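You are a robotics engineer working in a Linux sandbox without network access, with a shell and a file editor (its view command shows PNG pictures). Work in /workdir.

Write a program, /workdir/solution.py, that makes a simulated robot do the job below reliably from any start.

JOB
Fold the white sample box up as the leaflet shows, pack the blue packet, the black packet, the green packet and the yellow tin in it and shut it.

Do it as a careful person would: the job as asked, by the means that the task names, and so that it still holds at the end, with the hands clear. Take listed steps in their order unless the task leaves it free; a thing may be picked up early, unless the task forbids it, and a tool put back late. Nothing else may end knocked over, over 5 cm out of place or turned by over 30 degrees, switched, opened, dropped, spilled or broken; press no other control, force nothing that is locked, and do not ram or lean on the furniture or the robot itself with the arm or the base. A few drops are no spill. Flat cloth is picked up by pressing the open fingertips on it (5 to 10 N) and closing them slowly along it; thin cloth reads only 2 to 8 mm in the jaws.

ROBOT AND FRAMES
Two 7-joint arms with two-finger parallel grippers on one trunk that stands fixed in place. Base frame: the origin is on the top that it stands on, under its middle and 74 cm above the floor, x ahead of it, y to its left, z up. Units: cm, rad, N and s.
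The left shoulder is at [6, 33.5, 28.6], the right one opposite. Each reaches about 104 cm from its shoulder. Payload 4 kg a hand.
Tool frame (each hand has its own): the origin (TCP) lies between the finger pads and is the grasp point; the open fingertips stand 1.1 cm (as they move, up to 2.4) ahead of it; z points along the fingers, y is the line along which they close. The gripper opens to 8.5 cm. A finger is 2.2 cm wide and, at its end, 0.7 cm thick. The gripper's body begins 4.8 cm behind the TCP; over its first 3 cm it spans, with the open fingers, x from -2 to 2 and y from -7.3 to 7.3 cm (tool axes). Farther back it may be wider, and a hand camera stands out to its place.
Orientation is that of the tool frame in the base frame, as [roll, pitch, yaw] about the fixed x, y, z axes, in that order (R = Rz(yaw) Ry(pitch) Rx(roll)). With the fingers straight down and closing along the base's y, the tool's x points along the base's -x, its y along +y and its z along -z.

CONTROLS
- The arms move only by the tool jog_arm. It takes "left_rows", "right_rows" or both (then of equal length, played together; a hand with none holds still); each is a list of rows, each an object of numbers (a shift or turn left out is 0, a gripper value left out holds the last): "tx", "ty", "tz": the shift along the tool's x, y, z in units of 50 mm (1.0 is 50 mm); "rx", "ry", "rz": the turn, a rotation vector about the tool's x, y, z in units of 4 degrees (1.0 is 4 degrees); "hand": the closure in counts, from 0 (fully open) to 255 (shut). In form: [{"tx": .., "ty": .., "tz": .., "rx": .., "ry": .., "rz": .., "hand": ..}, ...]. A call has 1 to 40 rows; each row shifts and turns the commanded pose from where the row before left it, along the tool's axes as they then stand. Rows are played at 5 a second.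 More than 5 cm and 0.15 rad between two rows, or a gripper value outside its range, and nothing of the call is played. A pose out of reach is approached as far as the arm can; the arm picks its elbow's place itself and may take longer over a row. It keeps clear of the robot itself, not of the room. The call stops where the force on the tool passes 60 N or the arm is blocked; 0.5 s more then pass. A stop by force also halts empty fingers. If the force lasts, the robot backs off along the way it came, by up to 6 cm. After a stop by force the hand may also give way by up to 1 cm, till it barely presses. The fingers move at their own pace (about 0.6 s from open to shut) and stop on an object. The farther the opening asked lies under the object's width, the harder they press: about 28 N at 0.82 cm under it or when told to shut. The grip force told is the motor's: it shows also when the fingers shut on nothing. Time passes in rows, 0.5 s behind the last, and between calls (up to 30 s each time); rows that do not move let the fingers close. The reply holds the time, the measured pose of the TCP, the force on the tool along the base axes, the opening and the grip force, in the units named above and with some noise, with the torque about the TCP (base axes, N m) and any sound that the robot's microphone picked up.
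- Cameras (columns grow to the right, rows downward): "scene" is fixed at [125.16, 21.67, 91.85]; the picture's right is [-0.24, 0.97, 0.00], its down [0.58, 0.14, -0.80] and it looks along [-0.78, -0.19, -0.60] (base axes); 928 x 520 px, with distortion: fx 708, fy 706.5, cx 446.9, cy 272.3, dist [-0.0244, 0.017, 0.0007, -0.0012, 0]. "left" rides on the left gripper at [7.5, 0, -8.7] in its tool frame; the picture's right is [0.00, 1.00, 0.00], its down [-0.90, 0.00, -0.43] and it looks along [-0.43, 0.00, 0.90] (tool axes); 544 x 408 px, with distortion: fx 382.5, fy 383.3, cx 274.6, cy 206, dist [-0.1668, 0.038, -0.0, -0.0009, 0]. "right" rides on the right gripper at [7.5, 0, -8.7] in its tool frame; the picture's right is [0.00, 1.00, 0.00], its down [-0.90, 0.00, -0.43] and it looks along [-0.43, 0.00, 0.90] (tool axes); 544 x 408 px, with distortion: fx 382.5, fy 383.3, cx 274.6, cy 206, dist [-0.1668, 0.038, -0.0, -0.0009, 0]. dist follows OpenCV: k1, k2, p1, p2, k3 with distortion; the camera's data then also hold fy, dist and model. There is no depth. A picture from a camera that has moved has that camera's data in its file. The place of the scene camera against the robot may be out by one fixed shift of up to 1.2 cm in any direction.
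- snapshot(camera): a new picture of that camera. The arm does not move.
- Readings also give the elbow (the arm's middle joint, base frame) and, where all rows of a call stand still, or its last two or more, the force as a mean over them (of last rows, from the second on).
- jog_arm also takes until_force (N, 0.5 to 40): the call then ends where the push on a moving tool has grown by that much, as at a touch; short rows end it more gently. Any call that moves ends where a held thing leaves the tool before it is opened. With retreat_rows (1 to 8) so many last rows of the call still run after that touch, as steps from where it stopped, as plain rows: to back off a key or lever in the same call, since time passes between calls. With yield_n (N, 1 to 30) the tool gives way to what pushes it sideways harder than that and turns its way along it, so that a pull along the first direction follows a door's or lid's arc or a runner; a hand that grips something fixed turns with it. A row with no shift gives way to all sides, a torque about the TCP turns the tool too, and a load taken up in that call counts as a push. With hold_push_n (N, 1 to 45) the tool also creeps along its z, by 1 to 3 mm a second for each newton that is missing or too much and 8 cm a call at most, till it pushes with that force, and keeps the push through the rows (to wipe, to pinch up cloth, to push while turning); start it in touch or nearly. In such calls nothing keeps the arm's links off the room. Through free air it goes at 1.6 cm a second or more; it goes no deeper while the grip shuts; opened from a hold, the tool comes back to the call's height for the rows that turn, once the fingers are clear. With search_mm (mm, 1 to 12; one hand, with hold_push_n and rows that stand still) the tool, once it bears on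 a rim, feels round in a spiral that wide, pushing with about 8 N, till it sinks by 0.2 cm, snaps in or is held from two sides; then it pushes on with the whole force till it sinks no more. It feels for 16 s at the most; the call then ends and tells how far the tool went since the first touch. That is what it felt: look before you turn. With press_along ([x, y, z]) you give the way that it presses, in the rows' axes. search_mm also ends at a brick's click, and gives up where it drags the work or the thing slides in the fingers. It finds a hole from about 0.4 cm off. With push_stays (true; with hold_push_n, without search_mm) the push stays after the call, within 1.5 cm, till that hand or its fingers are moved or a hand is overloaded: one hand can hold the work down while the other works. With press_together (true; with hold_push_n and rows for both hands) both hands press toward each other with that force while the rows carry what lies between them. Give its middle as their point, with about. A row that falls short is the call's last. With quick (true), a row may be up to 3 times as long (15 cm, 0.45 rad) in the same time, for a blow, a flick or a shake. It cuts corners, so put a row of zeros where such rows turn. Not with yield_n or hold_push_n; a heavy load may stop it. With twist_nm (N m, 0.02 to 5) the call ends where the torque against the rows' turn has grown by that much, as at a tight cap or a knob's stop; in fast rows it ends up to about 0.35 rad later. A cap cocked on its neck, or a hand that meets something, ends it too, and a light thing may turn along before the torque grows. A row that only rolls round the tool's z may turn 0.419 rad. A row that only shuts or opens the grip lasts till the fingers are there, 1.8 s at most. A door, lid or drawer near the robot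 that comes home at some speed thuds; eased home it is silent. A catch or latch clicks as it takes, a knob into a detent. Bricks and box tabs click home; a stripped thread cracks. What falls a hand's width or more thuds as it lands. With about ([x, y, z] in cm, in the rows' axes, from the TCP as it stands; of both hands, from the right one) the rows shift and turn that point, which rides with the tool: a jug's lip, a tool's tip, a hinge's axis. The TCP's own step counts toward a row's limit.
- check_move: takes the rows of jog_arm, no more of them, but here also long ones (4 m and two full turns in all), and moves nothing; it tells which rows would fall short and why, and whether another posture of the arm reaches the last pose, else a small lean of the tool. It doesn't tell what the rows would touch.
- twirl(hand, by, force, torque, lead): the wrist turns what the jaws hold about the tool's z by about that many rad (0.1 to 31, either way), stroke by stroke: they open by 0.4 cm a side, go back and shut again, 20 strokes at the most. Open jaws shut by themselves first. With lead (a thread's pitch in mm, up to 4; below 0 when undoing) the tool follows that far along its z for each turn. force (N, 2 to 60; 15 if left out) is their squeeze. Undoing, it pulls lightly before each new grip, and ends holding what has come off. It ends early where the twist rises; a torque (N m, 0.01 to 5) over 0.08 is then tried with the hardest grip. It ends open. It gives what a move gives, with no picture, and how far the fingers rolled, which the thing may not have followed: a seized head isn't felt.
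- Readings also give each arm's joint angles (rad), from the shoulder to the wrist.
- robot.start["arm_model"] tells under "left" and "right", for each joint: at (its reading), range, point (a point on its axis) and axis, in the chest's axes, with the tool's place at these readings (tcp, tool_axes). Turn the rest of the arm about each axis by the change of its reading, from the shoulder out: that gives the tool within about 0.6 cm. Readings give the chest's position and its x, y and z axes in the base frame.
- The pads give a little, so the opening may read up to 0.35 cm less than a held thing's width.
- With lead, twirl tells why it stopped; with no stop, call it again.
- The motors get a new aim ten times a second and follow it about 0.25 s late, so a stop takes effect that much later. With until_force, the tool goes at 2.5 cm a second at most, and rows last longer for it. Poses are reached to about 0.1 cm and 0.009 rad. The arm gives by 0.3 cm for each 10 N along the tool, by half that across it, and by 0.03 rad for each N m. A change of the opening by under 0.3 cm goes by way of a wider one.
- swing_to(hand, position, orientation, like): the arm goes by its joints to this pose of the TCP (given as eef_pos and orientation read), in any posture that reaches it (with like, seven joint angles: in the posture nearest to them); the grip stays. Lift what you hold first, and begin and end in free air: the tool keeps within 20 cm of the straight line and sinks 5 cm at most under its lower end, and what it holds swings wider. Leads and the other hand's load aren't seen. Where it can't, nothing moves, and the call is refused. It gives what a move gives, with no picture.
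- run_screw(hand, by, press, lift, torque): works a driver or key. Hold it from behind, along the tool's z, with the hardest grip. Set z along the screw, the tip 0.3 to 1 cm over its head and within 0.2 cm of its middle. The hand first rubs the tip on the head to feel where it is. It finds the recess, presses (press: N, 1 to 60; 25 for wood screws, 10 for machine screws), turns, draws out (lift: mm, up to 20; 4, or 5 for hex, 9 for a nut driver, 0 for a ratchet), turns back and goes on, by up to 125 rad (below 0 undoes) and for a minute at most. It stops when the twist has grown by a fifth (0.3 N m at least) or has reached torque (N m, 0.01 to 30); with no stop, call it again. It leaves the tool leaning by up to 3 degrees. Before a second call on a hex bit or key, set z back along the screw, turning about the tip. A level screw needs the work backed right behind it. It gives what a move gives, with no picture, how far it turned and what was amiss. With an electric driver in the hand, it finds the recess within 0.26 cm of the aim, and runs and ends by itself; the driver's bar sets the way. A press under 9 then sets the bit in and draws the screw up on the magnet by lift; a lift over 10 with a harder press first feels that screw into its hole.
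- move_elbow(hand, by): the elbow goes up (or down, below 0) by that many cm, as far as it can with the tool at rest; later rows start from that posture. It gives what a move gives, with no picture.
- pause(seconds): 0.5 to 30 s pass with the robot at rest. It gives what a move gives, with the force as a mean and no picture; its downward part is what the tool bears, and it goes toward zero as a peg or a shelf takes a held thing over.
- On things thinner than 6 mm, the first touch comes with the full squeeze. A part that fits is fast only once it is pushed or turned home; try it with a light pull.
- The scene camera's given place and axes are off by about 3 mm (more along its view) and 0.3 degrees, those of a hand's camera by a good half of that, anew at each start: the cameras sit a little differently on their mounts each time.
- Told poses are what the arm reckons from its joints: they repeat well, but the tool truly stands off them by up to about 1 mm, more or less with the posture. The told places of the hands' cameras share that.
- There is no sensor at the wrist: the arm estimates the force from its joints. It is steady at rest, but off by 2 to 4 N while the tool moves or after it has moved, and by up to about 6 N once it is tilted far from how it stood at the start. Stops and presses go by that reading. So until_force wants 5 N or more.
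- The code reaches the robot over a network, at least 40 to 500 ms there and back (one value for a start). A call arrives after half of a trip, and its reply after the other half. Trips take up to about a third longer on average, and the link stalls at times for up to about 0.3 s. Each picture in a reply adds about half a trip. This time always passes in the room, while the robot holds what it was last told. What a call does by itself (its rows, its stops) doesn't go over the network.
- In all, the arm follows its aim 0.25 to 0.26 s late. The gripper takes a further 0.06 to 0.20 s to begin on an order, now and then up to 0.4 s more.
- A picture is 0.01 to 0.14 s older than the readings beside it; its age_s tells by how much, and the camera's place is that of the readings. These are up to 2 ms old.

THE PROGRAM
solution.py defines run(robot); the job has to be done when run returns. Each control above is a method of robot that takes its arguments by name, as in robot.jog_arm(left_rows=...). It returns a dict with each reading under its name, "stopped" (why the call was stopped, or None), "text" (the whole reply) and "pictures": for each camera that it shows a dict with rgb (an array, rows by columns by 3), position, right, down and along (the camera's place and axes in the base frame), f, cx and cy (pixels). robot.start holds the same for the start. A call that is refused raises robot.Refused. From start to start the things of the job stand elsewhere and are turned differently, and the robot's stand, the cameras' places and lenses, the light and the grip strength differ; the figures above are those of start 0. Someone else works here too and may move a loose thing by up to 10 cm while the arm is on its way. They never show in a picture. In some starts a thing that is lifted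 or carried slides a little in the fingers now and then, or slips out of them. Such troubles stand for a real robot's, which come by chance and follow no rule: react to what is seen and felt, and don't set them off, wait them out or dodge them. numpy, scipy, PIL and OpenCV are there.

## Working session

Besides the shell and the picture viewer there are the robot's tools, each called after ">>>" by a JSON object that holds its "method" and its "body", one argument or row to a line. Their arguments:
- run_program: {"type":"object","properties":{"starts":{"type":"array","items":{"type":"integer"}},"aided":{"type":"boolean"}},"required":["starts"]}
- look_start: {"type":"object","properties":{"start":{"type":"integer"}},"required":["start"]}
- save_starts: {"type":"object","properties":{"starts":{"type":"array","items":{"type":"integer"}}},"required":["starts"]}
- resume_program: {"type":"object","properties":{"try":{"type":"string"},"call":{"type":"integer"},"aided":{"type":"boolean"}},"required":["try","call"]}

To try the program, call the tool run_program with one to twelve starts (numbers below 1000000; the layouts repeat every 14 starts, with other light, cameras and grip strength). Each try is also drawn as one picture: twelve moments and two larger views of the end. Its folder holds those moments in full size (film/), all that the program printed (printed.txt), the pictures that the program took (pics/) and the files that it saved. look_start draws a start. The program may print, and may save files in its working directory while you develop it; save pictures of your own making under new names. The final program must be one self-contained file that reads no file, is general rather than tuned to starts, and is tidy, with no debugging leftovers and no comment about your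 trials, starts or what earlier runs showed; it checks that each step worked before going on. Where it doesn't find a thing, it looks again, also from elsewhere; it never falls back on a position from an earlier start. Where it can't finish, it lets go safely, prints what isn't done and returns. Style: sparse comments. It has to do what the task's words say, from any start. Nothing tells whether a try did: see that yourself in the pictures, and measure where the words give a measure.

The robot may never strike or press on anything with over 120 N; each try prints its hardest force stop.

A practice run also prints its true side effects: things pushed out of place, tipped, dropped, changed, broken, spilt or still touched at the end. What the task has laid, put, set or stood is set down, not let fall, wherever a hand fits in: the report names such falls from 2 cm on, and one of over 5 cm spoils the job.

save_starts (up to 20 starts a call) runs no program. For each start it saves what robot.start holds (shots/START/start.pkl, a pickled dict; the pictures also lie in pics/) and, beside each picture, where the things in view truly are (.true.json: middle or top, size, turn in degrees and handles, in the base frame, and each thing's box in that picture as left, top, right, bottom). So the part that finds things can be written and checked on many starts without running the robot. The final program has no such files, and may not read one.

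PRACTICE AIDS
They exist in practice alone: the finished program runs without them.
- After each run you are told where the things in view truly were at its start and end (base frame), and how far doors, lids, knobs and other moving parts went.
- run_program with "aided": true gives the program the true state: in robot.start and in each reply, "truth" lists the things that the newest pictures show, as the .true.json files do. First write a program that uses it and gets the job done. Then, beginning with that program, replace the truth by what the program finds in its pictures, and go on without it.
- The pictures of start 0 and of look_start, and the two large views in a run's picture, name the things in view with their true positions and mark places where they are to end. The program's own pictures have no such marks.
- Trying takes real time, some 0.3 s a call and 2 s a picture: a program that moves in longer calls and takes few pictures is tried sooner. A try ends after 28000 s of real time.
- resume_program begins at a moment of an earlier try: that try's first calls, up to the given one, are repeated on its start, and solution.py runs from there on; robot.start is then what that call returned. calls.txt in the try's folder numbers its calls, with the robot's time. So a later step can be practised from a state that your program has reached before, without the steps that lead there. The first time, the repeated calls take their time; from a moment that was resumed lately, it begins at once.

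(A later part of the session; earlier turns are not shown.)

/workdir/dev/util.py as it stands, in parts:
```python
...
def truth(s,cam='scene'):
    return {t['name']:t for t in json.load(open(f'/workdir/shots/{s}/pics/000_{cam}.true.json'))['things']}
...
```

>>> {"method": "run_program", "body": {
  "starts": [7],
  "aided": true
}}

```text
start 7: the program ran to its end; ended at 66 s after 48 calls; force stops 0; side effects: none; picture: runs/002_start7/film.png
truly, at the start (base frame, cm): white sample box middle [52.2, 13.5, 0.2], turned 177.0 degrees; blue packet middle [45.0, 42.5, 1.0], turned 176.0 degrees; white sample box inside top [52.2, 13.3, 0.3], turned 177.0 degrees; black packet middle [42.9, 56.3, 0.9], turned 22.0 degrees; green packet middle [53.5, 51.1, 1.0], turned 156.0 degrees; yellow tin middle [61.8, 44.5, 0.9], turned -1.0 degrees; white sample box right back ear middle [40.5, 3.9, 0.2], turned to 0.0 degrees (shut 90.0, open 0.0); leaflet middle [16.5, -5.2, 13.3], turned 90.0 degrees; white sample box right lid wing middle [41.1, -6.2, 0.2], turned to 0.0 degrees (shut 90.0, open 0.0); white sample box right side middle [41.0, 14.0, 0.2], turned to -0.0 degrees (shut 90.0, open 0.0); white sample box back wall middle [51.7, 3.3, 0.2], turned to -0.0 degrees (shut 90.0, open 0.0); white sample box lid middle [51.2, -6.4, 0.2], turned to -0.0 degrees (shut 90.0, open 0.0); white sample box inner wall middle [53.0, 29.4, 0.2], turned to -0.0 degrees (shut 90.0, open 0.0); white sample box right front ear middle [41.5, 24.3, 0.2], turned to -0.0 degrees (shut 90.0, open 0.0); white sample box wall top middle [52.9, 26.6, 0.2], turned to -0.0 degrees (shut 90.0, open 0.0); white sample box lid flap middle [50.8, -15.6, 0.2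], turned to 0.0 degrees (shut 90.0, open 0.0)
truly, at the end (base frame, cm): white sample box middle [52.2, 13.5, 0.2], turned 177.0 degrees; blue packet middle [45.0, 42.5, 1.0], turned 176.0 degrees; white sample box inside top [52.2, 13.3, 0.3], turned 177.0 degrees; green packet middle [53.5, 51.1, 1.0], turned 156.0 degrees; yellow tin middle [61.8, 44.5, 0.9], turned -1.0 degrees; white sample box left front ear middle [63.9, 23.2, 0.2], turned to -0.0 degrees (shut 90.0, open 0.0); white sample box wall top middle [52.9, 26.6, 0.2], turned to -0.0 degrees (shut 90.0, open 0.0); white sample box front wall middle [52.7, 23.7, 0.2], turned to -0.0 degrees (shut 90.0, open 0.0); white sample box inner wall middle [53.0, 29.4, 0.2], turned to -0.0 degrees (shut 90.0, open 0.0); white sample box left side middle [63.4, 12.9, 0.2], turned to -0.0 degrees (shut 90.0, open 0.0); white sample box right front ear middle [41.5, 24.3, 0.2], turned to -0.0 degrees (shut 90.0, open 0.0); white sample box right side middle [41.0, 14.0, 0.2], turned to -0.0 degrees (shut 90.0, open 0.0); white sample box left back ear middle [62.9, 2.8, 0.2], turned to 0.0 degrees (shut 90.0, open 0.0); white sample box back wall middle [51.7, 3.3, 0.2], turned to -0.0 degrees (shut 90.0, open 0.0); white sample box right back ear middle [40.5, 3.9, 0.2], turned to 0.0 degrees (shut 90.0, open 0.0); white sample box left lid wing middle [61.4, -7.2, 0.2], turned to 0.0 degrees (shut 90.0, open 0.0)
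truly, parts that move: white sample box right back ear turns from 90 (shut) to 0 (open) degrees: 0 at the start, 0 to 0 on the way, 0 at the end; white sample box right lid wing turns from 90 (shut) to 0 (open) degrees: 0 at the start, 0 to 0 on the way, 0 at the end; white sample box right side turns from 90 (shut) to 0 (open) degrees: -0 at the start, -0 to -0 on the way, -0 at the end; white sample box back wall turns from 90 (shut) to 0 (open) degrees: -0 at the start, -0 to -0 on the way, -0 at the end; white sample box lid turns from 90 (shut) to 0 (open) degrees: -0 at the start, -0 to -0 on the way, -0 at the end; white sample box inner wall turns from 90 (shut) to 0 (open) degrees: -0 at the start, -0 to -0 on the way, -0 at the end; white sample box right front ear turns from 90 (shut) to 0 (open) degrees: -0 at the start, -0 to -0 on the way, -0 at the end; white sample box wall top turns from 90 (shut) to 0 (open) degrees: -0 at the start, -0 to -0 on the way, -0 at the end
.3], 'size': [14.6, 11.6], 'yaw': 177.0}, {'name': 'green packet', 'centre': [53.5, 51.1, 1.0], 'size': [5.2, 4.0, 1.9], 'yaw': 156.0, 'tilt': 0, 'foot_top_z': [0.0, 1.9]}, {'name': 'yellow tin', 'centre': [61.8, 44.5, 0.9], 'size': [4.8, 4.8, 1.8], 'yaw': -1.0, 'tilt': 0, 'foot_top_z': [0.0, 1.8]}, {'name': 'white sample box left front ear', 'centre': [63.9, 23.2, 0.2], 'handles': [[63.0, 25.5, 0.2]], 'moves': 'turns', 'axis': [1.0, -0.05, 0.0], 'pivot': [63.8, 20.2, 0.2], 'now': -0.0, 'shut_open': [90.0, 0.0]}, {'name': 'white sample box wall top', 'centre': [52.9, 26.6, 0.2], 'moves': 'turns', 'axis': [1.0, -0.05, 0.0], 'pivot': [52.9, 26.2, 0.2], 'now': -0.0, 'shut_open': [90.0, 0.0]}, {'name': 'white sample box front wall', 'centre': [52.7, 23.7, 0.2], 'moves': 'turns', 'axis': [1.0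, -0.05, 0.0], 'pivot': [52.6, 21.1, 0.2], 'now': -0.0, 'shut_open': [90.0, 0.0]}, {'name': 'white sample box inner wall', 'centre': [53.0, 29.4, 0.2], 'handles': [[53.1, 31.1, 0.2]], 'moves': 'turns', 'axis': [1.0, -0.05, 0.0], 'pivot': [52.9, 26.9, 0.2], 'now': -0.0, 'shut_open': [90.0, 0.0]}, {'name': 'white sample box left side', 'centre': [63.4, 12.9, 0.2], 'moves': 'turns', 'axis': [-0.05, -1.0, 0.0], 'pivot': [60.9, 13.1, 0.2], 'now': -0.0, 'shut_open': [90.0, 0.0]}, {'name': 'white sample box right front ear', 'centre': [41.5, 24.3, 0.2], 'handles': [[42.1, 26.5, 0.2]], 'moves': 'turns', 'axis': [1.0, -0.05, 0.0], 'pivot': [41.3, 21.4, 0.2], 'now': -0.0, 'shut_open': [90.0, 0.0]}, {'name': 'white sample box right side', 'centre': [41.0, 14.0, 0.2], 'moves': 'turns', 'axis': [0.05, 1.0, 0.0], 'pivot': [43.6, 13.9, 0.2], 'now': -0.0, 'shut_open': [90.0, 0.0]}, {'name': 'white sample box left back ear', 'centre': [62.9, 2.8, 0.2], 'handles': [[61.8, 0.6, 0.2]], 'moves': 'turns', 'axis': [-1.0, 0.05, 0.0], 'pivot': [63.1, 5.6, 0.2], 'now': 0.0, 'shut_open': [90.0, 0.0]}, {'name': 'white sample box back wall', 'centre': [51.7, 3.3, 0.2], 'moves': 'turns', 'axis': [-1.0, 0.05, 0.0], 'pivot': [51.9, 5.8, 0.2], 'now': -0.0, 'shut_open': [90.0, 0.0]}, {'name': 'white sample box right back ear', 'centre': [40.5, 3.9, 0.2], 'handles': [[40.9, 1.7, 0.2]], 'moves': 'turns', 'axis': [-1.0, 0.05, 0.0], 'pivot': [40.6, 6.7, 0.2], 'now': 0.0, 'shut_open': [90.0, 0.0]}, {'name': 'white sample box left lid wing', 'centre': [61.4, -7.2, 0.2], 'handles': [[62.9, -8.5, 0.2]], 'moves': 'turns', 'axis': [-0.05, -1.0, 0.0], 'pivot': [59.4, -6.8, 0.2], 'now': 0.0, 'shut_open': [90.0, 0.0]}]
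```

```bash
cd /workdir/runs/002_start7; ls . pics film | head -80; cut -c1-400 printed.txt | head -120; head -20 calls.txt | cut -c1-200
```

```text
.:
calls.txt
film
film.png
pics
printed.txt
solution.py

film:
00_0s.png
01_5s.png
02_10s.png
03_22s.png
04_28s.png
05_34s.png
06_40s.png
07_46s.png
08_53s.png
09_66s.png
10_66s.png
11_66s.png

pics:
000_left.json
000_left.png
000_right.json
000_right.png
000_scene.json
000_scene.png
003_left.json
003_left.png
006_left.json
006_left.png
008_left.json
008_left.png
010_left.json
010_left.png
012_left.json
012_left.png
016_right.json
016_right.png
018_right.json
018_right.png
020_right.json
020_right.png
023_right.json
023_right.png
025_right.json
025_right.png
059_scene.json
059_scene.png
clock: 1.0
left_eef_pos: [42.9, 45.83, 27.59]
left_orientation: [3.14, 0.002, -3.141]
left_force: [-0.4, 0.0, 0.1]
left_moment: [-0.01, -0.09, 0.0]
left_finger_gap: 8.51
left_gripper_force: 0.0
left_joint angles: [0.251, 0.265, 0.756, 1.719, -0.19, 1.23, -2.592]
left_elbow: [17.29, 30.79, 69.1]
right_eef_pos: [37.44, 2.89, 31.12]
right_orientation: [3.138, 0.0, -3.141]
right_force: [0.4, -1.6, 0.8]
right_moment: [0.08, 0.1, -0.08]
right_finger_gap: 8.51
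right_gripper_force: 0.0
right_joint angles: [0.853, 0.407, 0.009, 1.33, -0.005, 1.403, 2.297]
right_elbow: [17.3, -20.81, 67.2]
right joints allow a turn about the tool's z of: [6.109, -0.873]
chest position: [0.01, 0.02, 28.57]
chest axes: [[1.0, 0.0, 0.0], [0.0, 1.0, 0.0], [0.0, 0.0, 1.0]]
dict_keys(['stopped', 'text', 'clock', 'left_eef_pos', 'left_orientation', 'left_force', 'left_moment', 'left_finger_gap', 'left_gripper_force', 'left_joint angles', 'left_elbow', 'right_eef_pos', 'right_orientation', 'right_force', 'right_moment', 'right_finger_gap', 'right_gripper_force', 'right_joint angles', 'right_elbow', "right joints allow a turn about the tool's z of", 'chest position', 'c
1.4717111587524414
 left t 3.4 p [55.43 19.4  18.8 ] cmd-p [0.12 0.06 0.12] F [0.9 0.8 1.5] gap 8.51 gf 0.0 
 right t 11.3 p [37.43  2.9  31.08] cmd-p [ 16.86  -7.41 -12.16] F [ 0.8 -1.8  1.2] gap 8.51 gf 0.0 
 right t 22.1 p [23.44 13.97 36.73] cmd-p [ 28.77  -0.5  -32.73] F [ 0.6 -0.9  2.1] gap 0.0 gf 17.4 
touch right t 26.6 p [25.06 13.93 33.01] cmd-p [ 27.15  -0.46 -33.01] F [-0.4 -2.3  2.9] gap 0.0 gf 17.6 
clock: 26.6
left_eef_pos: [59.03, 25.3, 6.47]
left_orientation: [-3.14, -0.428, 3.14]
left_force: [1.3, -0.2, -1.1]
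left_moment: [0.06, 0.13, 0.01]
left_finger_gap: 8.51
left_gripper_force: 0.0
left_joint angles: [0.515, 1.403, 1.452, 0.916, -1.192, 1.972, -2.712]
left_elbow: [42.69, 13.4, 34.99]
right_eef_pos: [25.06, 13.93, 33.01]
right_orientation: [3.138, 0.433, 3.138]
right_force: [-0.4, -2.3, 2.9]
right_moment: [0.3, 0.14, 0.12]
right_finger_gap: 0.0
right_gripper_force: 17.6
right_joint angles: [1.164, 0.44, -0.436, 1.354, 0.623, 1.414, 1.466]
right_elbow: [13.49, -17.01, 66.8]
right joints allow a turn about the tool's z of: [5.236, -1.745]
chest position: [0.01, 0.02, 28.57]
chest axes: [[1.0, 0.0, 0.0], [0.0, 1.0, 0.0], [0.0, 0.0, 1.0]]
rest right t 28.0 p [25.06 13.91 33.04] cmd-p [ 27.15  -0.44 -33.04] F [ 0.3 -2.5  2.7] gap 0.0 gf 17.7 
press right t 28.8 p [25.22 13.94 32.77] cmd-p [ 26.99  -0.47 -33.07] F [-0.2 -0.4  2.5] gap 0.0 gf 17.9 
rest right t 30.2 p [25.2  13.94 32.8 ] cmd-p [ 27.01  -0.47 -33.1 ] F [-0.4 -0.6  2.4] gap 0.0 gf 18.0 
press right t 31.0 p [25.36 13.92 32.42] cmd-p [ 26.85  -0.45 -33.02] F [ 1.  -1.7  1.2] gap 0.0 gf 17.8 
up right t 32.0 p [24.03 13.95 35.28] cmd-p [ 28.18  -0.48 -32.88] F [ 0.9 -1.   0.9] gap 0.0 gf 17.5 
touch 0 right t 37.2 p [23.98 13.93 35.26] cmd-p [ 28.23  -0.46 -35.26] F [-2.  -4.7 -0.1] gap 8.61 gf 0.1 
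 right t 38.2 p [22.7 13.9 38.1] cmd-p [ 29.51  -0.43 -34.9 ] F [ 0.6 -1.7  2.1] gap 8.51 gf 0.1 
touch 60 right t 43.6 p [23.57 13.95 36.12] cmd-p [ 28.64  -0.48 -36.12] F [ 0.3 -0.7  2. ] gap 6.53 gf 0.1 
 right t 44.6 p [22.27 13.98 39.06] cmd-p [ 29.94  -0.51 -35.86] F [-0.2 -0.7  1.1] gap 6.53 gf 0.1 
touch 120 right t 50.0 p [23.58 13.96 36.2 ] cmd-p [ 28.63  -0.49 -36.2 ] F [ 0.  -2.1  2.3] gap 4.51 gf 0.0 
 right t 51.0 p [22.25 13.93 39.07] cmd-p [ 29.96  -0.46 -35.87] F [ 0.5 -2.5  1.8] gap 4.51 gf 0.1 
touch 180 right t 56.6 p [23.57 13.93 36.11] cmd-p [ 28.64  -0.46 -36.11] F [ 0.5 -2.2  3.2] gap 2.53 gf 0.1 
 right t 57.5 p [22.25 13.96 39.09] cmd-p [ 29.96  -0.49 -35.89] F [ 1.1 -1.3  2.3] gap 2.53 gf 0.0 
touch 220 right t 63.0 p [23.6  13.94 36.09] cmd-p [ 28.61  -0.47 -36.09] F [ 0.2 -1.2  3.2] gap 1.12 gf 0.1 
 right t 64.0 p [22.24 13.98 39.09] cmd-p [ 29.97  -0.51 -35.89] F [ 1.6 -2.3  1.6] gap 1.12 gf 0.0 
every row is in reach
clock: 65.6
left_eef_pos: [59.03, 25.3, 6.47]
left_orientation: [-3.14, -0.428, 3.14]
left_force: [0.5, -0.8, -1.2]
left_mean force: [0.5, -0.76, -1.24]
left_moment: [0.04, -0.02, -0.03]
left_finger_gap: 8.51
left_gripper_force: 0.0
left_joint angles: [0.515, 1.403, 1.45, 0.916, -1.192, 1.972, -2.712]
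left_elbow: [42.7, 13.41, 35.0]
right_eef_pos: [22.25, 13.94, 39.07]
right_orientation: [3.14, 0.44, 3.14]
right_force: [0.8, -3.5, 2.1]
right_mean force: [0.86, -3.25, 1.92]
right_moment: [0.32, 0.09, 0.22]
right_finger_gap: 1.12
right_gripper_force: 0.1
right_joint angles: [1.241, 0.415, -0.433, 1.197, 0.607, 1.595, 1.503]
right_elbow: [11.99, -17.41, 67.19]
chest position: [0.01, 0.02, 28.57]
chest axes: [[1.0, 0.0, 0.0], [0.0, 1.0, 0.0], [0.0, 0.0, 1.0]]
taken
[{'name': 'white sample box', 'centre': [52.2, 13.5, 0.2], 'size': [17.3, 15.3, 0.3], 'yaw': 177.0, 'tilt': 0, 'foot_top_z': [0.0, 0.3]}, {'name': 'blue packet', 'centre': [45.0, 42.5, 1.0], 'size': [7.0, 3.6, 1.9], 'yaw': 176.0, 'tilt': 0, 'foot_top_z': [0.0, 1.9]}, {'name': 'white sample box inside', 'top': [52.2, 13.3, 0.3], 'size': [14.6, 11.6], 'yaw': 177.0}, {'name': 'green packet', 'centre'
1 1.0 s jog_arm
2 3.4 s jog_arm
3 3.5 s snapshot
4 5.4 s jog_arm
5 5.5 s snapshot
6 7.4 s jog_arm
7 7.5 s snapshot
8 8.6 s jog_arm
9 8.7 s snapshot
10 9.6 s jog_arm
11 9.6 s snapshot
12 10.5 s jog_arm
13 11.3 s jog_arm
14 11.4 s snapshot
15 12.2 s jog_arm
16 12.3 s snapshot
17 13.9 s jog_arm
18 14.0 s snapshot
19 15.9 s jog_arm
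20 16.0 s snapshot
```

View /workdir/runs/002_start7/film.png

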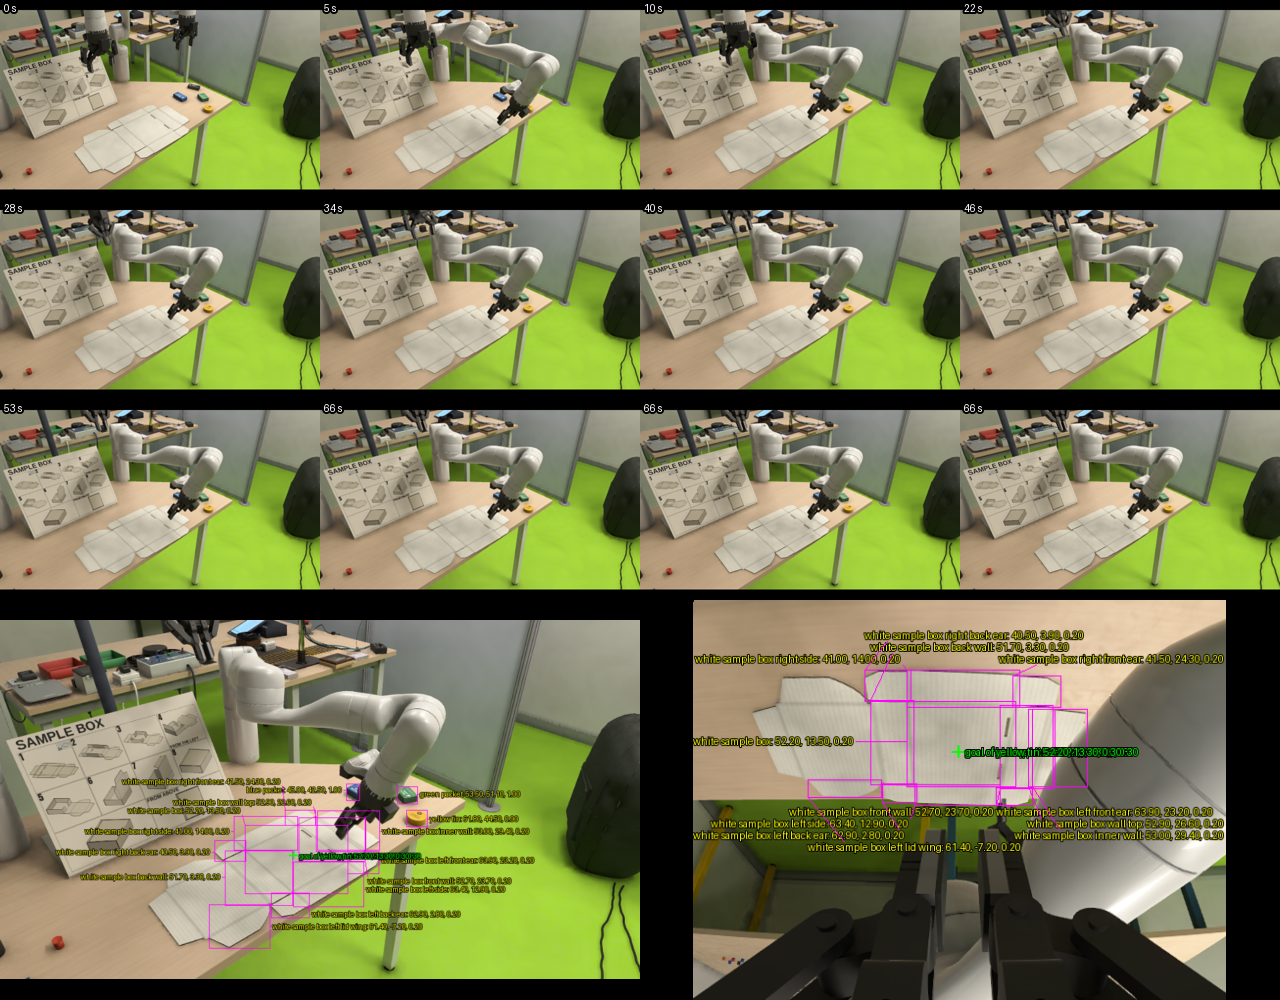

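```bash
cd /workdir/runs/002_start7; cat > /workdir/dev/mont.py <<'E'
import sys
from PIL import Image, ImageDraw
out=sys.argv[1]; cols=int(sys.argv[2]); fs=sys.argv[3:]
ims=[Image.open(f).convert('RGB') for f in fs]
w=max(i.size[0] for i in ims); h=max(i.size[1] for i in ims)
M=Image.new('RGB',(w*cols,h*((len(ims)+cols-1)//cols)))
for k,(i,f) in enumerate(zip(ims,fs)):
    ImageDraw.Draw(i).text((3,3),f.split('/')[-1],fill=(255,0,255)); M.paste(i,((k%cols)*w,(k//cols)*h))
M.save(out)
E
python3 /workdir/dev/mont.py /tmp/a.png 3 pics/0{03,06,08,10,12}_left.png
```

```text
(no output)
```

View /tmp/a.png

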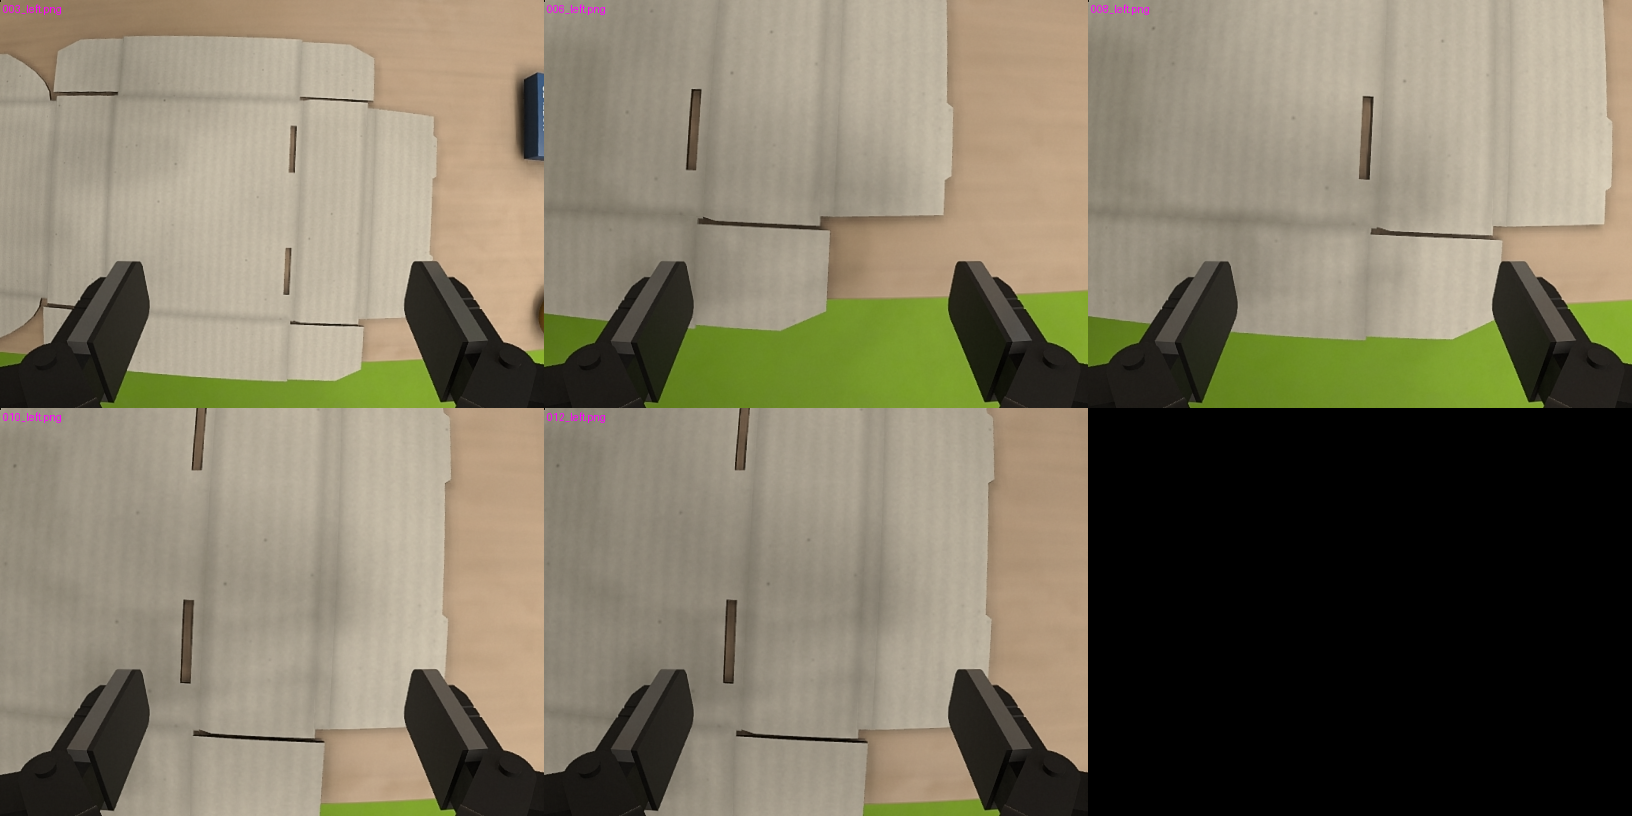

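```bash
cd /workdir/dev && cat > lib1.py <<'E'
import numpy as np, cv2, time, pickle
from scipy.spatial.transform import Rotation as Rot
np.set_printoptions(precision=2,suppress=True,linewidth=160)
X,Y,Z=np.eye(3)
rad=np.radians
LOG=[]
def log(*a):
    with open('log.txt','a') as f: print(*a,file=f)
def unit(v):
    v=np.asarray(v,float); return v/np.linalg.norm(v)
def frame(z,y):
    z=unit(z); y=np.asarray(y,float); y=unit(y-z*(y@z)); return np.stack([np.cross(y,z),y,z],1)
def rv(v): return cv2.Rodrigues(np.asarray(v,float))[0]
def logm(R): return Rot.from_matrix(R).as_rotvec()
class Kin:
    def __init__(s,start,h):
        m=start['arm_model'][h]; C=np.array(start['chest axes']).T; o=np.array(start['chest position'])
        s.at=np.array(m['at']); s.lim=np.array(m['range']); s.pt=np.array(m['point'])@C.T+o
        s.ax=np.array([unit(a) for a in m['axis']])@C.T; s.tcp=C@m['tcp']+o
        s.R0=Rot.from_matrix(C@np.array(m['tool_axes']).T).as_matrix()
    def fk(s,q):
        R=np.eye(3); t=np.zeros(3); P=[];A=[]
        for i in range(7):
            P.append(R@s.pt[i]+t); A.append(R@s.ax[i])
            Q=rv(s.ax[i]*(q[i]-s.at[i])); t=t+R@(s.pt[i]-Q@s.pt[i]); R=R@Q
        return R@s.tcp+t,R@s.R0,np.array(P),np.array(A)
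    def ik(s,p,R,q,bias=True,n=60):
        q=np.array(q,float)
        for k in range(n):
            a,Q,P,A=s.fk(q); e=np.r_[(p-a)/30,logm(R@Q.T)]
            J=np.vstack([np.cross(A,a-P).T/30,A.T]); Ji=J.T@np.linalg.inv(J@J.T+1e-3*np.eye(6))
            d=Ji@e
            if bias and k<n-15:
                g=np.cross(A,P[3]-P)[:,2]*(np.arange(7)<3)/100
                g=g+0.5*(np.clip(q,s.lim[:,0]+.4,s.lim[:,1]-.4)-q)
                d+=(np.eye(7)-Ji@J)@g
            d*=min(1,.4/(np.abs(d).max()+1e-9)); q=q+d
            q[::2]=(q[::2]+np.pi)%(2*np.pi)-np.pi
            q=np.clip(q,s.lim[:,0],s.lim[:,1])
        return q,np.linalg.norm(e)
class Rig:
    def __init__(s,robot):
        s.robot=robot; s.truth={}; s.take(robot.start); s.cmd={h:s.pose(h) for h in('left','right')}
        if 'arm_model' in robot.start: s.kin={h:Kin(robot.start,h) for h in('left','right')}
    def take(s,r):
        s.r=r
        if r.get('truth') and r.get('pictures'): s.fresh={t['name'].replace('white sample box ',''):t for t in r['truth']}; s.truth.update(s.fresh)
        keys=[k for k in r if k not in('text',)]
        s.extra=[l for l in r['text'].split('\n') if not l.startswith(('left_','right_','clock','chest','left joints allow','right joints allow','taken'))]
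        if s.extra: log('   >>',' | '.join(s.extra))
        return r
    def pose(s,h):
        return np.array(s.r[h+'_eef_pos'],float),Rot.from_euler('xyz',s.r[h+'_orientation']).as_matrix()
    def q(s,h): return np.array(s.r[h+'_joint angles'])
    def force(s,h): return np.array(s.r.get(h+'_mean force',s.r[h+'_force']))
    def sync(s,h): s.cmd[h]=s.pose(h)
    def rows(s,h,way,step=2.5,turn=0.1):
        p,R=s.cmd[h]; out=[]
        for w in way:
            q,Q=w[0],w[1]; q=np.asarray(q,float)
            v=logm(R.T@Q); n=max(1,int(np.ceil(max(np.linalg.norm(q-p)/step,np.linalg.norm(v)/turn))))
            d=(q-p)/n
            for i in range(n):
                t=R.T@d/5; r=v/n/np.radians(4)
                row=dict(tx=t[0],ty=t[1],tz=t[2],rx=r[0],ry=r[1],rz=r[2])
                if len(w)>2 and w[2] is not None: row['hand']=w[2]
                out.append({k:float(x) for k,x in row.items()}); p=p+d; R=R@rv(v/n)
        return out,(p,R)
    def go(s,h,way,step=2.5,turn=0.1,**kw):
        rows,end=s.rows(h,way,step,turn)
        for i in range(0,len(rows),40):
            r=s.take(s.robot.jog_arm(**{h+'_rows':rows[i:i+40]},**kw))
            if r['stopped']:
                s.sync(h); return r
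        s.cmd[h]=end
        if np.linalg.norm(end[0]-s.pose(h)[0])>1.5: log('   SHORT',h,end[0]-s.pose(h)[0]); s.sync(h)
        return r
    def grip(s,h,c,n=4):
        return s.take(s.robot.jog_arm(**{h+'_rows':[{'hand':c}]*n}))
    def swing(s,h,p,R):
        k=s.kin[h]; q,e=k.ik(p,R,s.q(h))
        if e>1e-2: log('   ik fail',e)
        r=s.take(s.robot.swing_to(hand=h,position=[float(x) for x in p],orientation=[float(x) for x in Rot.from_matrix(R).as_euler('xyz')],like=[float(x) for x in q])); s.sync(h)
        log('   swing',q,s.q(h)); return r
    def snap(s,c): return s.take(s.robot.snapshot(camera=c))
    def box(s):
        t=s.truth['inside']; s.B=rv([0,0,rad(t['yaw'])]); s.c=np.array(t['top'])*[1,1,0]-s.B@[0,.17,0]
    def W(s,*p): return s.c+s.B@np.array(p,float)
    def V(s,*p): return s.B@np.array(p,float)
    def angles(s,cam='scene'):
        s.snap(cam); t=s.fresh.get('white sample box',{})
        log('   ANG',{k:v['now'] for k,v in s.fresh.items() if 'now' in v and abs(v['now'])>.05},t.get('centre'),t.get('yaw'),t.get('tilt'))
    def show(s,h,tag=''):
        p,R=s.pose(h); log(tag,h,'t',s.r['clock'],'p',s.B.T@(p-s.c),'cmd-p',s.B.T@(s.cmd[h][0]-p),'F',s.B.T@s.force(h),'gap',s.r[h+'_finger_gap'],'gf',s.r[h+'_gripper_force'],'q',s.q(h),s.r['stopped'] or '')
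E
cat > e2.py <<'E'
def run(robot):
    g=Rig(robot); g.box(); W,V=g.W,g.V
    D=frame(-Z,Y)
    h='right'
    g.swing(h,W(0,3,20),D); g.show(h)
    for cnt in(0,120,200,255):
        g.grip(h,cnt); g.go(h,[(W(0,3,3.5),D)]); g.show(h)
        r=g.go(h,[(W(0,3,0),D)],0.2,until_force=6); g.show(h,'touch %d'%cnt)
    g.grip(h,255); g.show(h,'rest')
    g.go(h,[(g.cmd[h][0]-[0,0,.2],D)]); g.show(h,'press')
    g.grip(h,255); g.show(h,'rest')
    g.go(h,[(g.cmd[h][0]-[0,0,.2],D)]); g.show(h,'press')
    g.grip(h,255); g.show(h,'rest')
    g.go(h,[(g.cmd[h][0]+[0,0,3],D)]); g.show(h,'up')
    # hold, leaning toward the lid
    H=frame(V(0,-np.sin(rad(35)),-np.cos(rad(35))),V(-1,0,0) if V(-1,0,0)@Y>0 else V(1,0,0))
    H=frame(V(0,-np.sin(rad(35)),-np.cos(rad(35))),Y)
    g.go(h,[(W(0,6,4),H)]); g.show(h)
    g.go(h,[(W(0,6,0),H)],0.2,until_force=6); g.show(h,'touch')
    g.go(h,[(g.cmd[h][0]-[0,0,.4],H)]); g.show(h,'press')
    # lift the right side with the left hand
    l='left'
    L=frame(-Z,V(1,0,0))
    if L[0,0]>0.3 or L[1,0]<-.5: L=frame(-Z,V(-1,0,0))
    g.grip(l,255)
    g.swing(l,W(15.5,-4,15),L); g.show(l)
    g.go(l,[(W(15.5,-4,3.5),L)]); g.go(l,[(W(15.5,-4,0),L)],0.2,until_force=6); g.show(l,'table')
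    z0=g.pose(l)[0][2]+.12
    g.go(l,[(W(15.5,-4,z0),L)]); g.show(l)
    g.go(l,[(W(13.5,-4,z0),L)],.1,until_force=5); g.show(l,'edge'); g.show(h)
    x0=(g.B.T@(g.pose(l)[0]-g.c))[0]
    for a in(10,20,30,45):
        g.go(l,[(W(x0-.1-5.1*(1-np.cos(rad(a))),-4,z0+5.1*np.sin(rad(a))*.9),L)],.2); g.show(l,a); g.angles()
    for x in(10,9,8,7,6):
        g.go(l,[(W(x,-4,z0+3),L)],.5); g.show(l,x); g.angles()
        g.go(l,[(W(13.5,-4,z0+3),L)],.5); g.show(l,'back'); g.angles()
    g.take(robot.pause(seconds=20)); g.angles()
    g.snap('left'); g.snap('right')
E
cat lib1.py e2.py > ../solution.py
```

```text
(no output)
```

>>> {"method": "run_program", "body": {
  "starts": [7],
  "aided": true
}}

```text
start 7: the program ran to its end; ended at 108 s after 60 calls; force stops 0; side effects: kit box is still touched; picture: runs/003_start7/film.png
truly, at the start (base frame, cm): white sample box middle [52.2, 13.5, 0.2], turned 177.0 degrees; blue packet middle [45.0, 42.5, 1.0], turned 176.0 degrees; white sample box inside top [52.2, 13.3, 0.3], turned 177.0 degrees; black packet middle [42.9, 56.3, 0.9], turned 22.0 degrees; green packet middle [53.5, 51.1, 1.0], turned 156.0 degrees; yellow tin middle [61.8, 44.5, 0.9], turned -1.0 degrees; white sample box right back ear middle [40.5, 3.9, 0.2], turned to 0.0 degrees (shut 90.0, open 0.0); leaflet middle [16.5, -5.2, 13.3], turned 90.0 degrees; white sample box right lid wing middle [41.1, -6.2, 0.2], turned to 0.0 degrees (shut 90.0, open 0.0); white sample box right side middle [41.0, 14.0, 0.2], turned to -0.0 degrees (shut 90.0, open 0.0); white sample box back wall middle [51.7, 3.3, 0.2], turned to -0.0 degrees (shut 90.0, open 0.0); white sample box lid middle [51.2, -6.4, 0.2], turned to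 -0.0 degrees (shut 90.0, open 0.0); white sample box inner wall middle [53.0, 29.4, 0.2], turned to -0.0 degrees (shut 90.0, open 0.0); white sample box right front ear middle [41.5, 24.3, 0.2], turned to -0.0 degrees (shut 90.0, open 0.0); white sample box wall top middle [52.9, 26.6, 0.2], turned to -0.0 degrees (shut 90.0, open 0.0); white sample box lid flap middle [50.8, -15.6, 0.2], turned to 0.0 degrees (shut 90.0, open 0.0)
truly, at the end (base frame, cm): white sample box middle [52.4, 13.8, 0.2], turned 177.0 degrees; blue packet middle [45.0, 42.5, 1.0], turned 176.0 degrees; white sample box inside top [52.4, 13.6, 0.3], turned 177.0 degrees; black packet middle [42.9, 56.3, 0.9], turned 22.0 degrees; green packet middle [53.5, 51.1, 1.0], turned 156.0 degrees; yellow tin middle [61.8, 44.5, 0.9], turned -1.0 degrees; white sample box back wall middle [51.9, 3.6, 0.2], turned to 0.0 degrees (shut 90.0, open 0.0); white sample box right side middle [41.2, 14.4, 0.2], turned to 0.0 degrees (shut 90.0, open 0.0); white sample box right front ear middle [41.7, 24.6, 0.2], turned to 0.0 degrees (shut 90.0, open 0.0); white sample box right back ear middle [40.7, 4.2, 0.2], turned to 0.1 degrees (shut 90.0, open 0.0); white sample box left back ear middle [63.1, 3.1, 0.2], turned to 0.1 degrees (shut 90.0, open 0.0); white sample box left side middle [63.6, 13.2, 0.2], turned to 0.1 degrees (shut 90.0, open 0.0); white sample box lid middle [51.4, -6.1, 0.2], turned to -0.0 degrees (shut 90.0, open 0.0); white sample box front wall middle [52.9, 24.0, 0.2], turned to 0.1 degrees (shut 90.0, open 0.0); white sample box right lid wing middle [41.2, -5.9, 0.2], turned to 0.0 degrees (shut 90.0, open 0.0); white sample box left lid wing middle [61.5, -6.9, 0.2], turned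 to 0.0 degrees (shut 90.0, open 0.0)
truly, parts that move: white sample box right back ear turns from 90 (shut) to 0 (open) degrees: 0 at the start, 0 to 0.1 on the way, 0.1 at the end; white sample box right lid wing turns from 90 (shut) to 0 (open) degrees: 0 at the start, 0 to 0 on the way, 0 at the end; white sample box right side turns from 90 (shut) to 0 (open) degrees: -0 at the start, -0 to 0.1 on the way, 0 at the end; white sample box back wall turns from 90 (shut) to 0 (open) degrees: -0 at the start, -0 to 0.1 on the way, 0 at the end; white sample box lid turns from 90 (shut) to 0 (open) degrees: -0 at the start, -0.1 to -0 on the way, -0 at the end; white sample box inner wall turns from 90 (shut) to 0 (open) degrees: -0 at the start, -0 to -0 on the way, -0 at the end; white sample box right front ear turns from 90 (shut) to 0 (open) degrees: -0 at the start, -0 to -0 on the way, 0 at the end; white sample box wall top turns from 90 (shut) to 0 (open) degrees: -0 at the start, -0 to -0 on the way, -0 at the end
```

```bash
cd /workdir/runs; cd $(ls -d */ | tail -1); pwd; cat log.txt
```

```text
/workdir/runs/003_start7
   swing [ 0.77  0.87  0.05  0.85 -0.04  1.42  2.41] [ 0.77  0.87  0.04  0.85 -0.03  1.42  2.4 ]
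 right t 2.4 p [-0.02  2.97 20.02] cmd-p [0. 0. 0.] F [-0.98  1.55  2.  ] gap 8.51 gf 0.0 q [ 0.77  0.87  0.04  0.85 -0.03  1.42  2.4 ] 
 right t 5.9 p [-0.01  3.05  3.49] cmd-p [ 0.01 -0.05  0.01] F [0.26 0.81 0.4 ] gap 8.51 gf 0.1 q [ 0.77  1.03  0.03  1.07 -0.03  1.04  2.41] 
   >> stopped in row 14 (right hand): the force on the tool changed by as much as was asked; the commanded pose now lies on the row's line, as far along as the tool got
touch 0 right t 9.3 p [-0.01  3.    1.36] cmd-p [0. 0. 0.] F [1.06 0.76 3.6 ] gap 8.51 gf 0.4 q [ 0.76  1.06  0.03  1.07 -0.03  1.01  2.4 ] stopped in row 14 (right hand): the force on the tool changed by as much as was asked; the commanded pose now lies on the row's line, as far along as the tool got
   >> stopped in row 1 (right hand): the held thing left the tool; the commanded pose is now the measured one
 right t 12.4 p [0.07 3.17 3.  ] cmd-p [0. 0. 0.] F [-0.91  0.15  0.9 ] gap 4.42 gf 0.0 q [ 0.76  1.03  0.02  1.07 -0.02  1.03  2.4 ] stopped in row 1 (right hand): the held thing left the tool; the commanded pose is now the measured one
   >> stopped in row 6 (right hand): the force on the tool changed by as much as was asked; the commanded pose now lies on the row's line, as far along as the tool got
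touch 120 right t 14.1 p [0.06 3.15 2.47] cmd-p [0. 0. 0.] F [-0.62  2.37  2.2 ] gap 4.51 gf 0.0 q [ 0.76  1.04  0.02  1.07 -0.02  1.02  2.4 ] stopped in row 6 (right hand): the force on the tool changed by as much as was asked; the commanded pose now lies on the row's line, as far along as the tool got
 right t 16.9 p [0.07 3.03 3.42] cmd-p [-0.07 -0.03  0.08] F [-0.46  1.08  1.5 ] gap 1.79 gf 0.2 q [ 0.76  1.03  0.02  1.06 -0.01  1.06  2.39] 
   >> stopped in row 7 (right hand): the force on the tool changed by as much as was asked; the commanded pose now lies on the row's line, as far along as the tool got
touch 200 right t 18.8 p [0.04 2.96 2.73] cmd-p [0. 0. 0.] F [1.18 2.36 2.5 ] gap 1.79 gf 0.0 q [ 0.76  1.05  0.01  1.06 -0.01  1.04  2.39] stopped in row 7 (right hand): the force on the tool changed by as much as was asked; the commanded pose now lies on the row's line, as far along as the tool got
 right t 21.4 p [-0.02  3.06  3.51] cmd-p [ 0.02 -0.06 -0.01] F [-2.08  1.39  1.  ] gap 0.0 gf 17.9 q [ 0.75  1.03  0.01  1.07 -0.01  1.04  2.4 ] 
   >> stopped in row 8 (right hand): the force on the tool changed by as much as was asked; the commanded pose now lies on the row's line, as far along as the tool got
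touch 255 right t 23.6 p [-0.04  3.04  2.68] cmd-p [0. 0. 0.] F [-0.62  2.37  1.9 ] gap 0.0 gf 12.1 q [ 0.75  1.04  0.    1.07 -0.01  1.03  2.4 ] stopped in row 8 (right hand): the force on the tool changed by as much as was asked; the commanded pose now lies on the row's line, as far along as the tool got
rest right t 24.9 p [-0.05  3.03  2.68] cmd-p [0.01 0.01 0.  ] F [-0.63  2.4   1.65] gap 0.0 gf 12.6 q [ 0.75  1.04  0.    1.07 -0.01  1.03  2.4 ] 
press right t 25.7 p [-0.05  3.01  2.67] cmd-p [ 0.01  0.03 -0.19] F [0.27 2.52 4.8 ] gap 0.0 gf 12.3 q [ 0.76  1.04  0.01  1.07 -0.01  1.03  2.39] 
rest right t 27.1 p [-0.05  3.01  2.67] cmd-p [ 0.01  0.03 -0.19] F [-0.27  1.46  3.32] gap 0.0 gf 11.8 q [ 0.76  1.04  0.01  1.07 -0.01  1.02  2.39] 
press right t 27.9 p [-0.05  3.01  2.66] cmd-p [ 0.01  0.03 -0.38] F [0.37 2.42 6.2 ] gap 0.0 gf 11.9 q [ 0.76  1.04  0.01  1.07 -0.01  1.02  2.39] 
rest right t 29.3 p [-0.05  3.01  2.66] cmd-p [ 0.01  0.03 -0.38] F [0.55 2.4  6.18] gap 0.0 gf 11.8 q [ 0.76  1.04  0.01  1.07 -0.01  1.02  2.39] 
up right t 30.3 p [0.04 3.04 5.24] cmd-p [-0.08  0.01  0.04] F [0.73 1.44 1.1 ] gap 0.0 gf 16.6 q [0.76 1.   0.   1.06 0.   1.07 2.39] 
 right t 32.3 p [0.06 5.96 4.08] cmd-p [-0.06  0.04 -0.08] F [-0.21  2.09  0.  ] gap 0.0 gf 17.2 q [ 0.09  1.   -0.64  1.63 -0.04  0.32  2.79] 
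   >> stopped in row 11 (right hand): the force on the tool changed by as much as was asked; the commanded pose now lies on the row's line, as far along as the tool got
touch right t 35.1 p [0.04 6.   2.52] cmd-p [0. 0. 0.] F [0.36 2.62 1.8 ] gap 0.0 gf 17.2 q [ 0.08  1.05 -0.67  1.63  0.07  0.29  2.72] stopped in row 11 (right hand): the force on the tool changed by as much as was asked; the commanded pose now lies on the row's line, as far along as the tool got
press right t 35.9 p [0.04 5.99 2.42] cmd-p [ 0.01  0.01 -0.3 ] F [1.71 3.59 6.5 ] gap 0.0 gf 17.2 q [ 0.07  1.05 -0.68  1.64  0.08  0.27  2.72] 
   swing [ 0.58  0.3   0.18  2.08 -0.08  0.76 -1.88] [ 0.6   0.3   0.19  2.08 -0.07  0.77 -1.88]
 left t 41.0 p [15.54 -3.97 14.99] cmd-p [0. 0. 0.] F [0.1  2.01 1.2 ] gap 0.0 gf 18.4 q [ 0.6   0.3   0.19  2.08 -0.07  0.77 -1.88] 
   >> stopped in row 8 (left hand): the force on the tool changed by as much as was asked; the commanded pose now lies on the row's line, as far along as the tool got
table left t 44.9 p [15.43 -3.95  2.38] cmd-p [0. 0. 0.] F [-1.59 -0.18  1.  ] gap 0.0 gf 18.0 q [ 0.52  0.61  0.11  2.2  -0.2   0.34 -1.76] stopped in row 8 (left hand): the force on the tool changed by as much as was asked; the commanded pose now lies on the row's line, as far along as the tool got
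 left t 45.7 p [15.51 -4.02  2.48] cmd-p [-0.01  0.02  0.02] F [ 0.32 -0.38 -0.2 ] gap 0.0 gf 17.7 q [ 0.52  0.61  0.11  2.21 -0.2   0.34 -1.76] 
   >> stopped in row 18 (left hand): the force on the tool changed by as much as was asked; the commanded pose now lies on the row's line, as far along as the tool got
edge left t 50.0 p [13.89 -4.03  2.64] cmd-p [0. 0. 0.] F [-1.57  1.32  1.7 ] gap 0.0 gf 17.4 q [ 0.51  0.61  0.12  2.16 -0.19  0.37 -1.75] stopped in row 18 (left hand): the force on the tool changed by as much as was asked; the commanded pose now lies on the row's line, as far along as the tool got
 right t 50.0 p [0.01 5.97 2.53] cmd-p [ 0.04  0.03 -0.41] F [-0.05  1.    0.6 ] gap 0.0 gf 17.0 q [ 0.07  1.05 -0.68  1.64  0.08  0.28  2.72] stopped in row 18 (left hand): the force on the tool changed by as much as was asked; the commanded pose now lies on the row's line, as far along as the tool got
10 left t 51.3 p [13.78 -3.9   3.14] cmd-p [-0.07 -0.1   0.16] F [ 0.19  0.11 -0.3 ] gap 0.0 gf 17.3 q [ 0.52  0.61  0.13  2.15 -0.18  0.41 -1.76] 
   ANG {'right back ear': 0.1, 'left back ear': 0.1, 'left side': 0.1, 'front wall': 0.1} [52.4, 13.8, 0.2] 177.0 0
20 left t 53.1 p [13.53 -3.97  3.92] cmd-p [-0.04 -0.03  0.15] F [-2.7  -0.14  1.6 ] gap 0.0 gf 17.9 q [ 0.52  0.59  0.14  2.13 -0.18  0.43 -1.76] 
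   ANG {'right back ear': 0.1, 'left back ear': 0.1, 'left side': 0.1, 'front wall': 0.1} [52.4, 13.8, 0.2] 177.0 0
30 left t 54.9 p [13.15 -3.95  4.66] cmd-p [-0.05 -0.05  0.13] F [-0.67 -0.54  1.  ] gap 0.0 gf 18.1 q [ 0.52  0.58  0.14  2.12 -0.17  0.46 -1.76] 
   ANG {'right back ear': 0.1, 'left back ear': 0.1, 'left side': 0.1, 'front wall': 0.1} [52.4, 13.8, 0.2] 177.0 0
45 left t 57.0 p [12.22 -3.95  5.6 ] cmd-p [ 0.07 -0.05  0.15] F [-0.2  -0.01  1.  ] gap 0.0 gf 17.6 q [ 0.52  0.56  0.15  2.08 -0.17  0.51 -1.76] 
   ANG {'right back ear': 0.1, 'left back ear': 0.1, 'left side': 0.1, 'front wall': 0.1} [52.4, 13.8, 0.2] 177.0 0
10 left t 58.8 p [10.04 -4.    5.32] cmd-p [-0.04  0.    0.18] F [ 1.01  1.76 -0.5 ] gap 0.0 gf 18.0 q [ 0.5   0.6   0.16  2.02 -0.17  0.55 -1.75] 
   ANG {'right back ear': 0.1, 'left back ear': 0.1, 'front wall': 0.1, 'left side': 0.1} [52.4, 13.8, 0.2] 177.0 0
back left t 61.0 p [13.5  -3.91  5.37] cmd-p [-0.   -0.09  0.13] F [0.55 0.93 0.  ] gap 0.0 gf 18.1 q [ 0.54  0.55  0.16  2.12 -0.18  0.48 -1.76] 
   ANG {'right back ear': 0.1, 'left back ear': 0.1, 'left side': 0.1, 'front wall': 0.1} [52.4, 13.8, 0.2] 177.0 0
9 left t 63.7 p [ 8.97 -3.9   5.34] cmd-p [ 0.03 -0.1   0.16] F [1.01 1.76 1.5 ] gap 0.0 gf 17.9 q [ 0.5   0.61  0.17  1.98 -0.17  0.57 -1.74] 
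   ANG {'right back ear': 0.1, 'left back ear': 0.1, 'front wall': 0.1, 'left side': 0.1} [52.4, 13.8, 0.2] 177.0 0
back left t 66.5 p [13.49 -3.92  5.37] cmd-p [ 0.01 -0.08  0.13] F [ 0.46  0.73 -0.5 ] gap 0.0 gf 17.7 q [ 0.54  0.56  0.17  2.12 -0.19  0.48 -1.76] 
   ANG {'right back ear': 0.1, 'left back ear': 0.1, 'left side': 0.1, 'front wall': 0.1} [52.4, 13.8, 0.2] 177.0 0
8 left t 69.7 p [ 8.01 -3.96  5.31] cmd-p [-0.01 -0.04  0.19] F [-1.31  0.13  0.3 ] gap 0.0 gf 17.9 q [ 0.5   0.63  0.17  1.95 -0.18  0.58 -1.72] 
   ANG {'front wall': 0.1, 'right back ear': 0.1, 'left back ear': 0.1, 'left side': 0.1} [52.4, 13.8, 0.2] 177.0 0
back left t 72.6 p [13.55 -3.92  5.32] cmd-p [-0.05 -0.08  0.18] F [-0.45 -0.92  0.3 ] gap 0.0 gf 17.7 q [ 0.53  0.56  0.15  2.12 -0.17  0.48 -1.77] 
   ANG {'right back ear': 0.1, 'left back ear': 0.1, 'left side': 0.1, 'front wall': 0.1} [52.4, 13.8, 0.2] 177.0 0
7 left t 76.2 p [ 7.07 -3.96  5.36] cmd-p [-0.07 -0.04  0.14] F [ 0.32 -0.38 -1.7 ] gap 0.0 gf 16.9 q [ 0.48  0.64  0.16  1.92 -0.17  0.6  -1.73] 
   ANG {'front wall': 0.1, 'right back ear': 0.1, 'left back ear': 0.1, 'left side': 0.1} [52.4, 13.8, 0.2] 177.0 0
back left t 79.5 p [13.57 -3.94  5.34] cmd-p [-0.07 -0.06  0.16] F [ 1.28  0.37 -0.8 ] gap 0.0 gf 18.2 q [ 0.54  0.55  0.16  2.13 -0.18  0.48 -1.76] 
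   ANG {'right back ear': 0.1, 'left back ear': 0.1, 'left side': 0.1, 'front wall': 0.1} [52.4, 13.8, 0.2] 177.0 0
6 left t 83.3 p [ 5.95 -3.95  5.37] cmd-p [ 0.05 -0.05  0.13] F [-0.84  0.66 -0.4 ] gap 0.0 gf 17.6 q [ 0.48  0.65  0.17  1.89 -0.18  0.62 -1.71] 
   ANG {'front wall': 0.1, 'right back ear': 0.1, 'left back ear': 0.1, 'left side': 0.1} [52.4, 13.8, 0.2] 177.0 0
back left t 87.1 p [13.53 -3.92  5.41] cmd-p [-0.03 -0.08  0.09] F [-0.42  0.38  0.5 ] gap 0.0 gf 18.0 q [ 0.55  0.55  0.17  2.12 -0.19  0.48 -1.75] 
   ANG {'right back ear': 0.1, 'left back ear': 0.1, 'left side': 0.1, 'front wall': 0.1} [52.4, 13.8, 0.2] 177.0 0
   ANG {'right back ear': 0.1, 'left back ear': 0.1, 'left side': 0.1, 'front wall': 0.1} [52.4, 13.8, 0.2] 177.0 0
```

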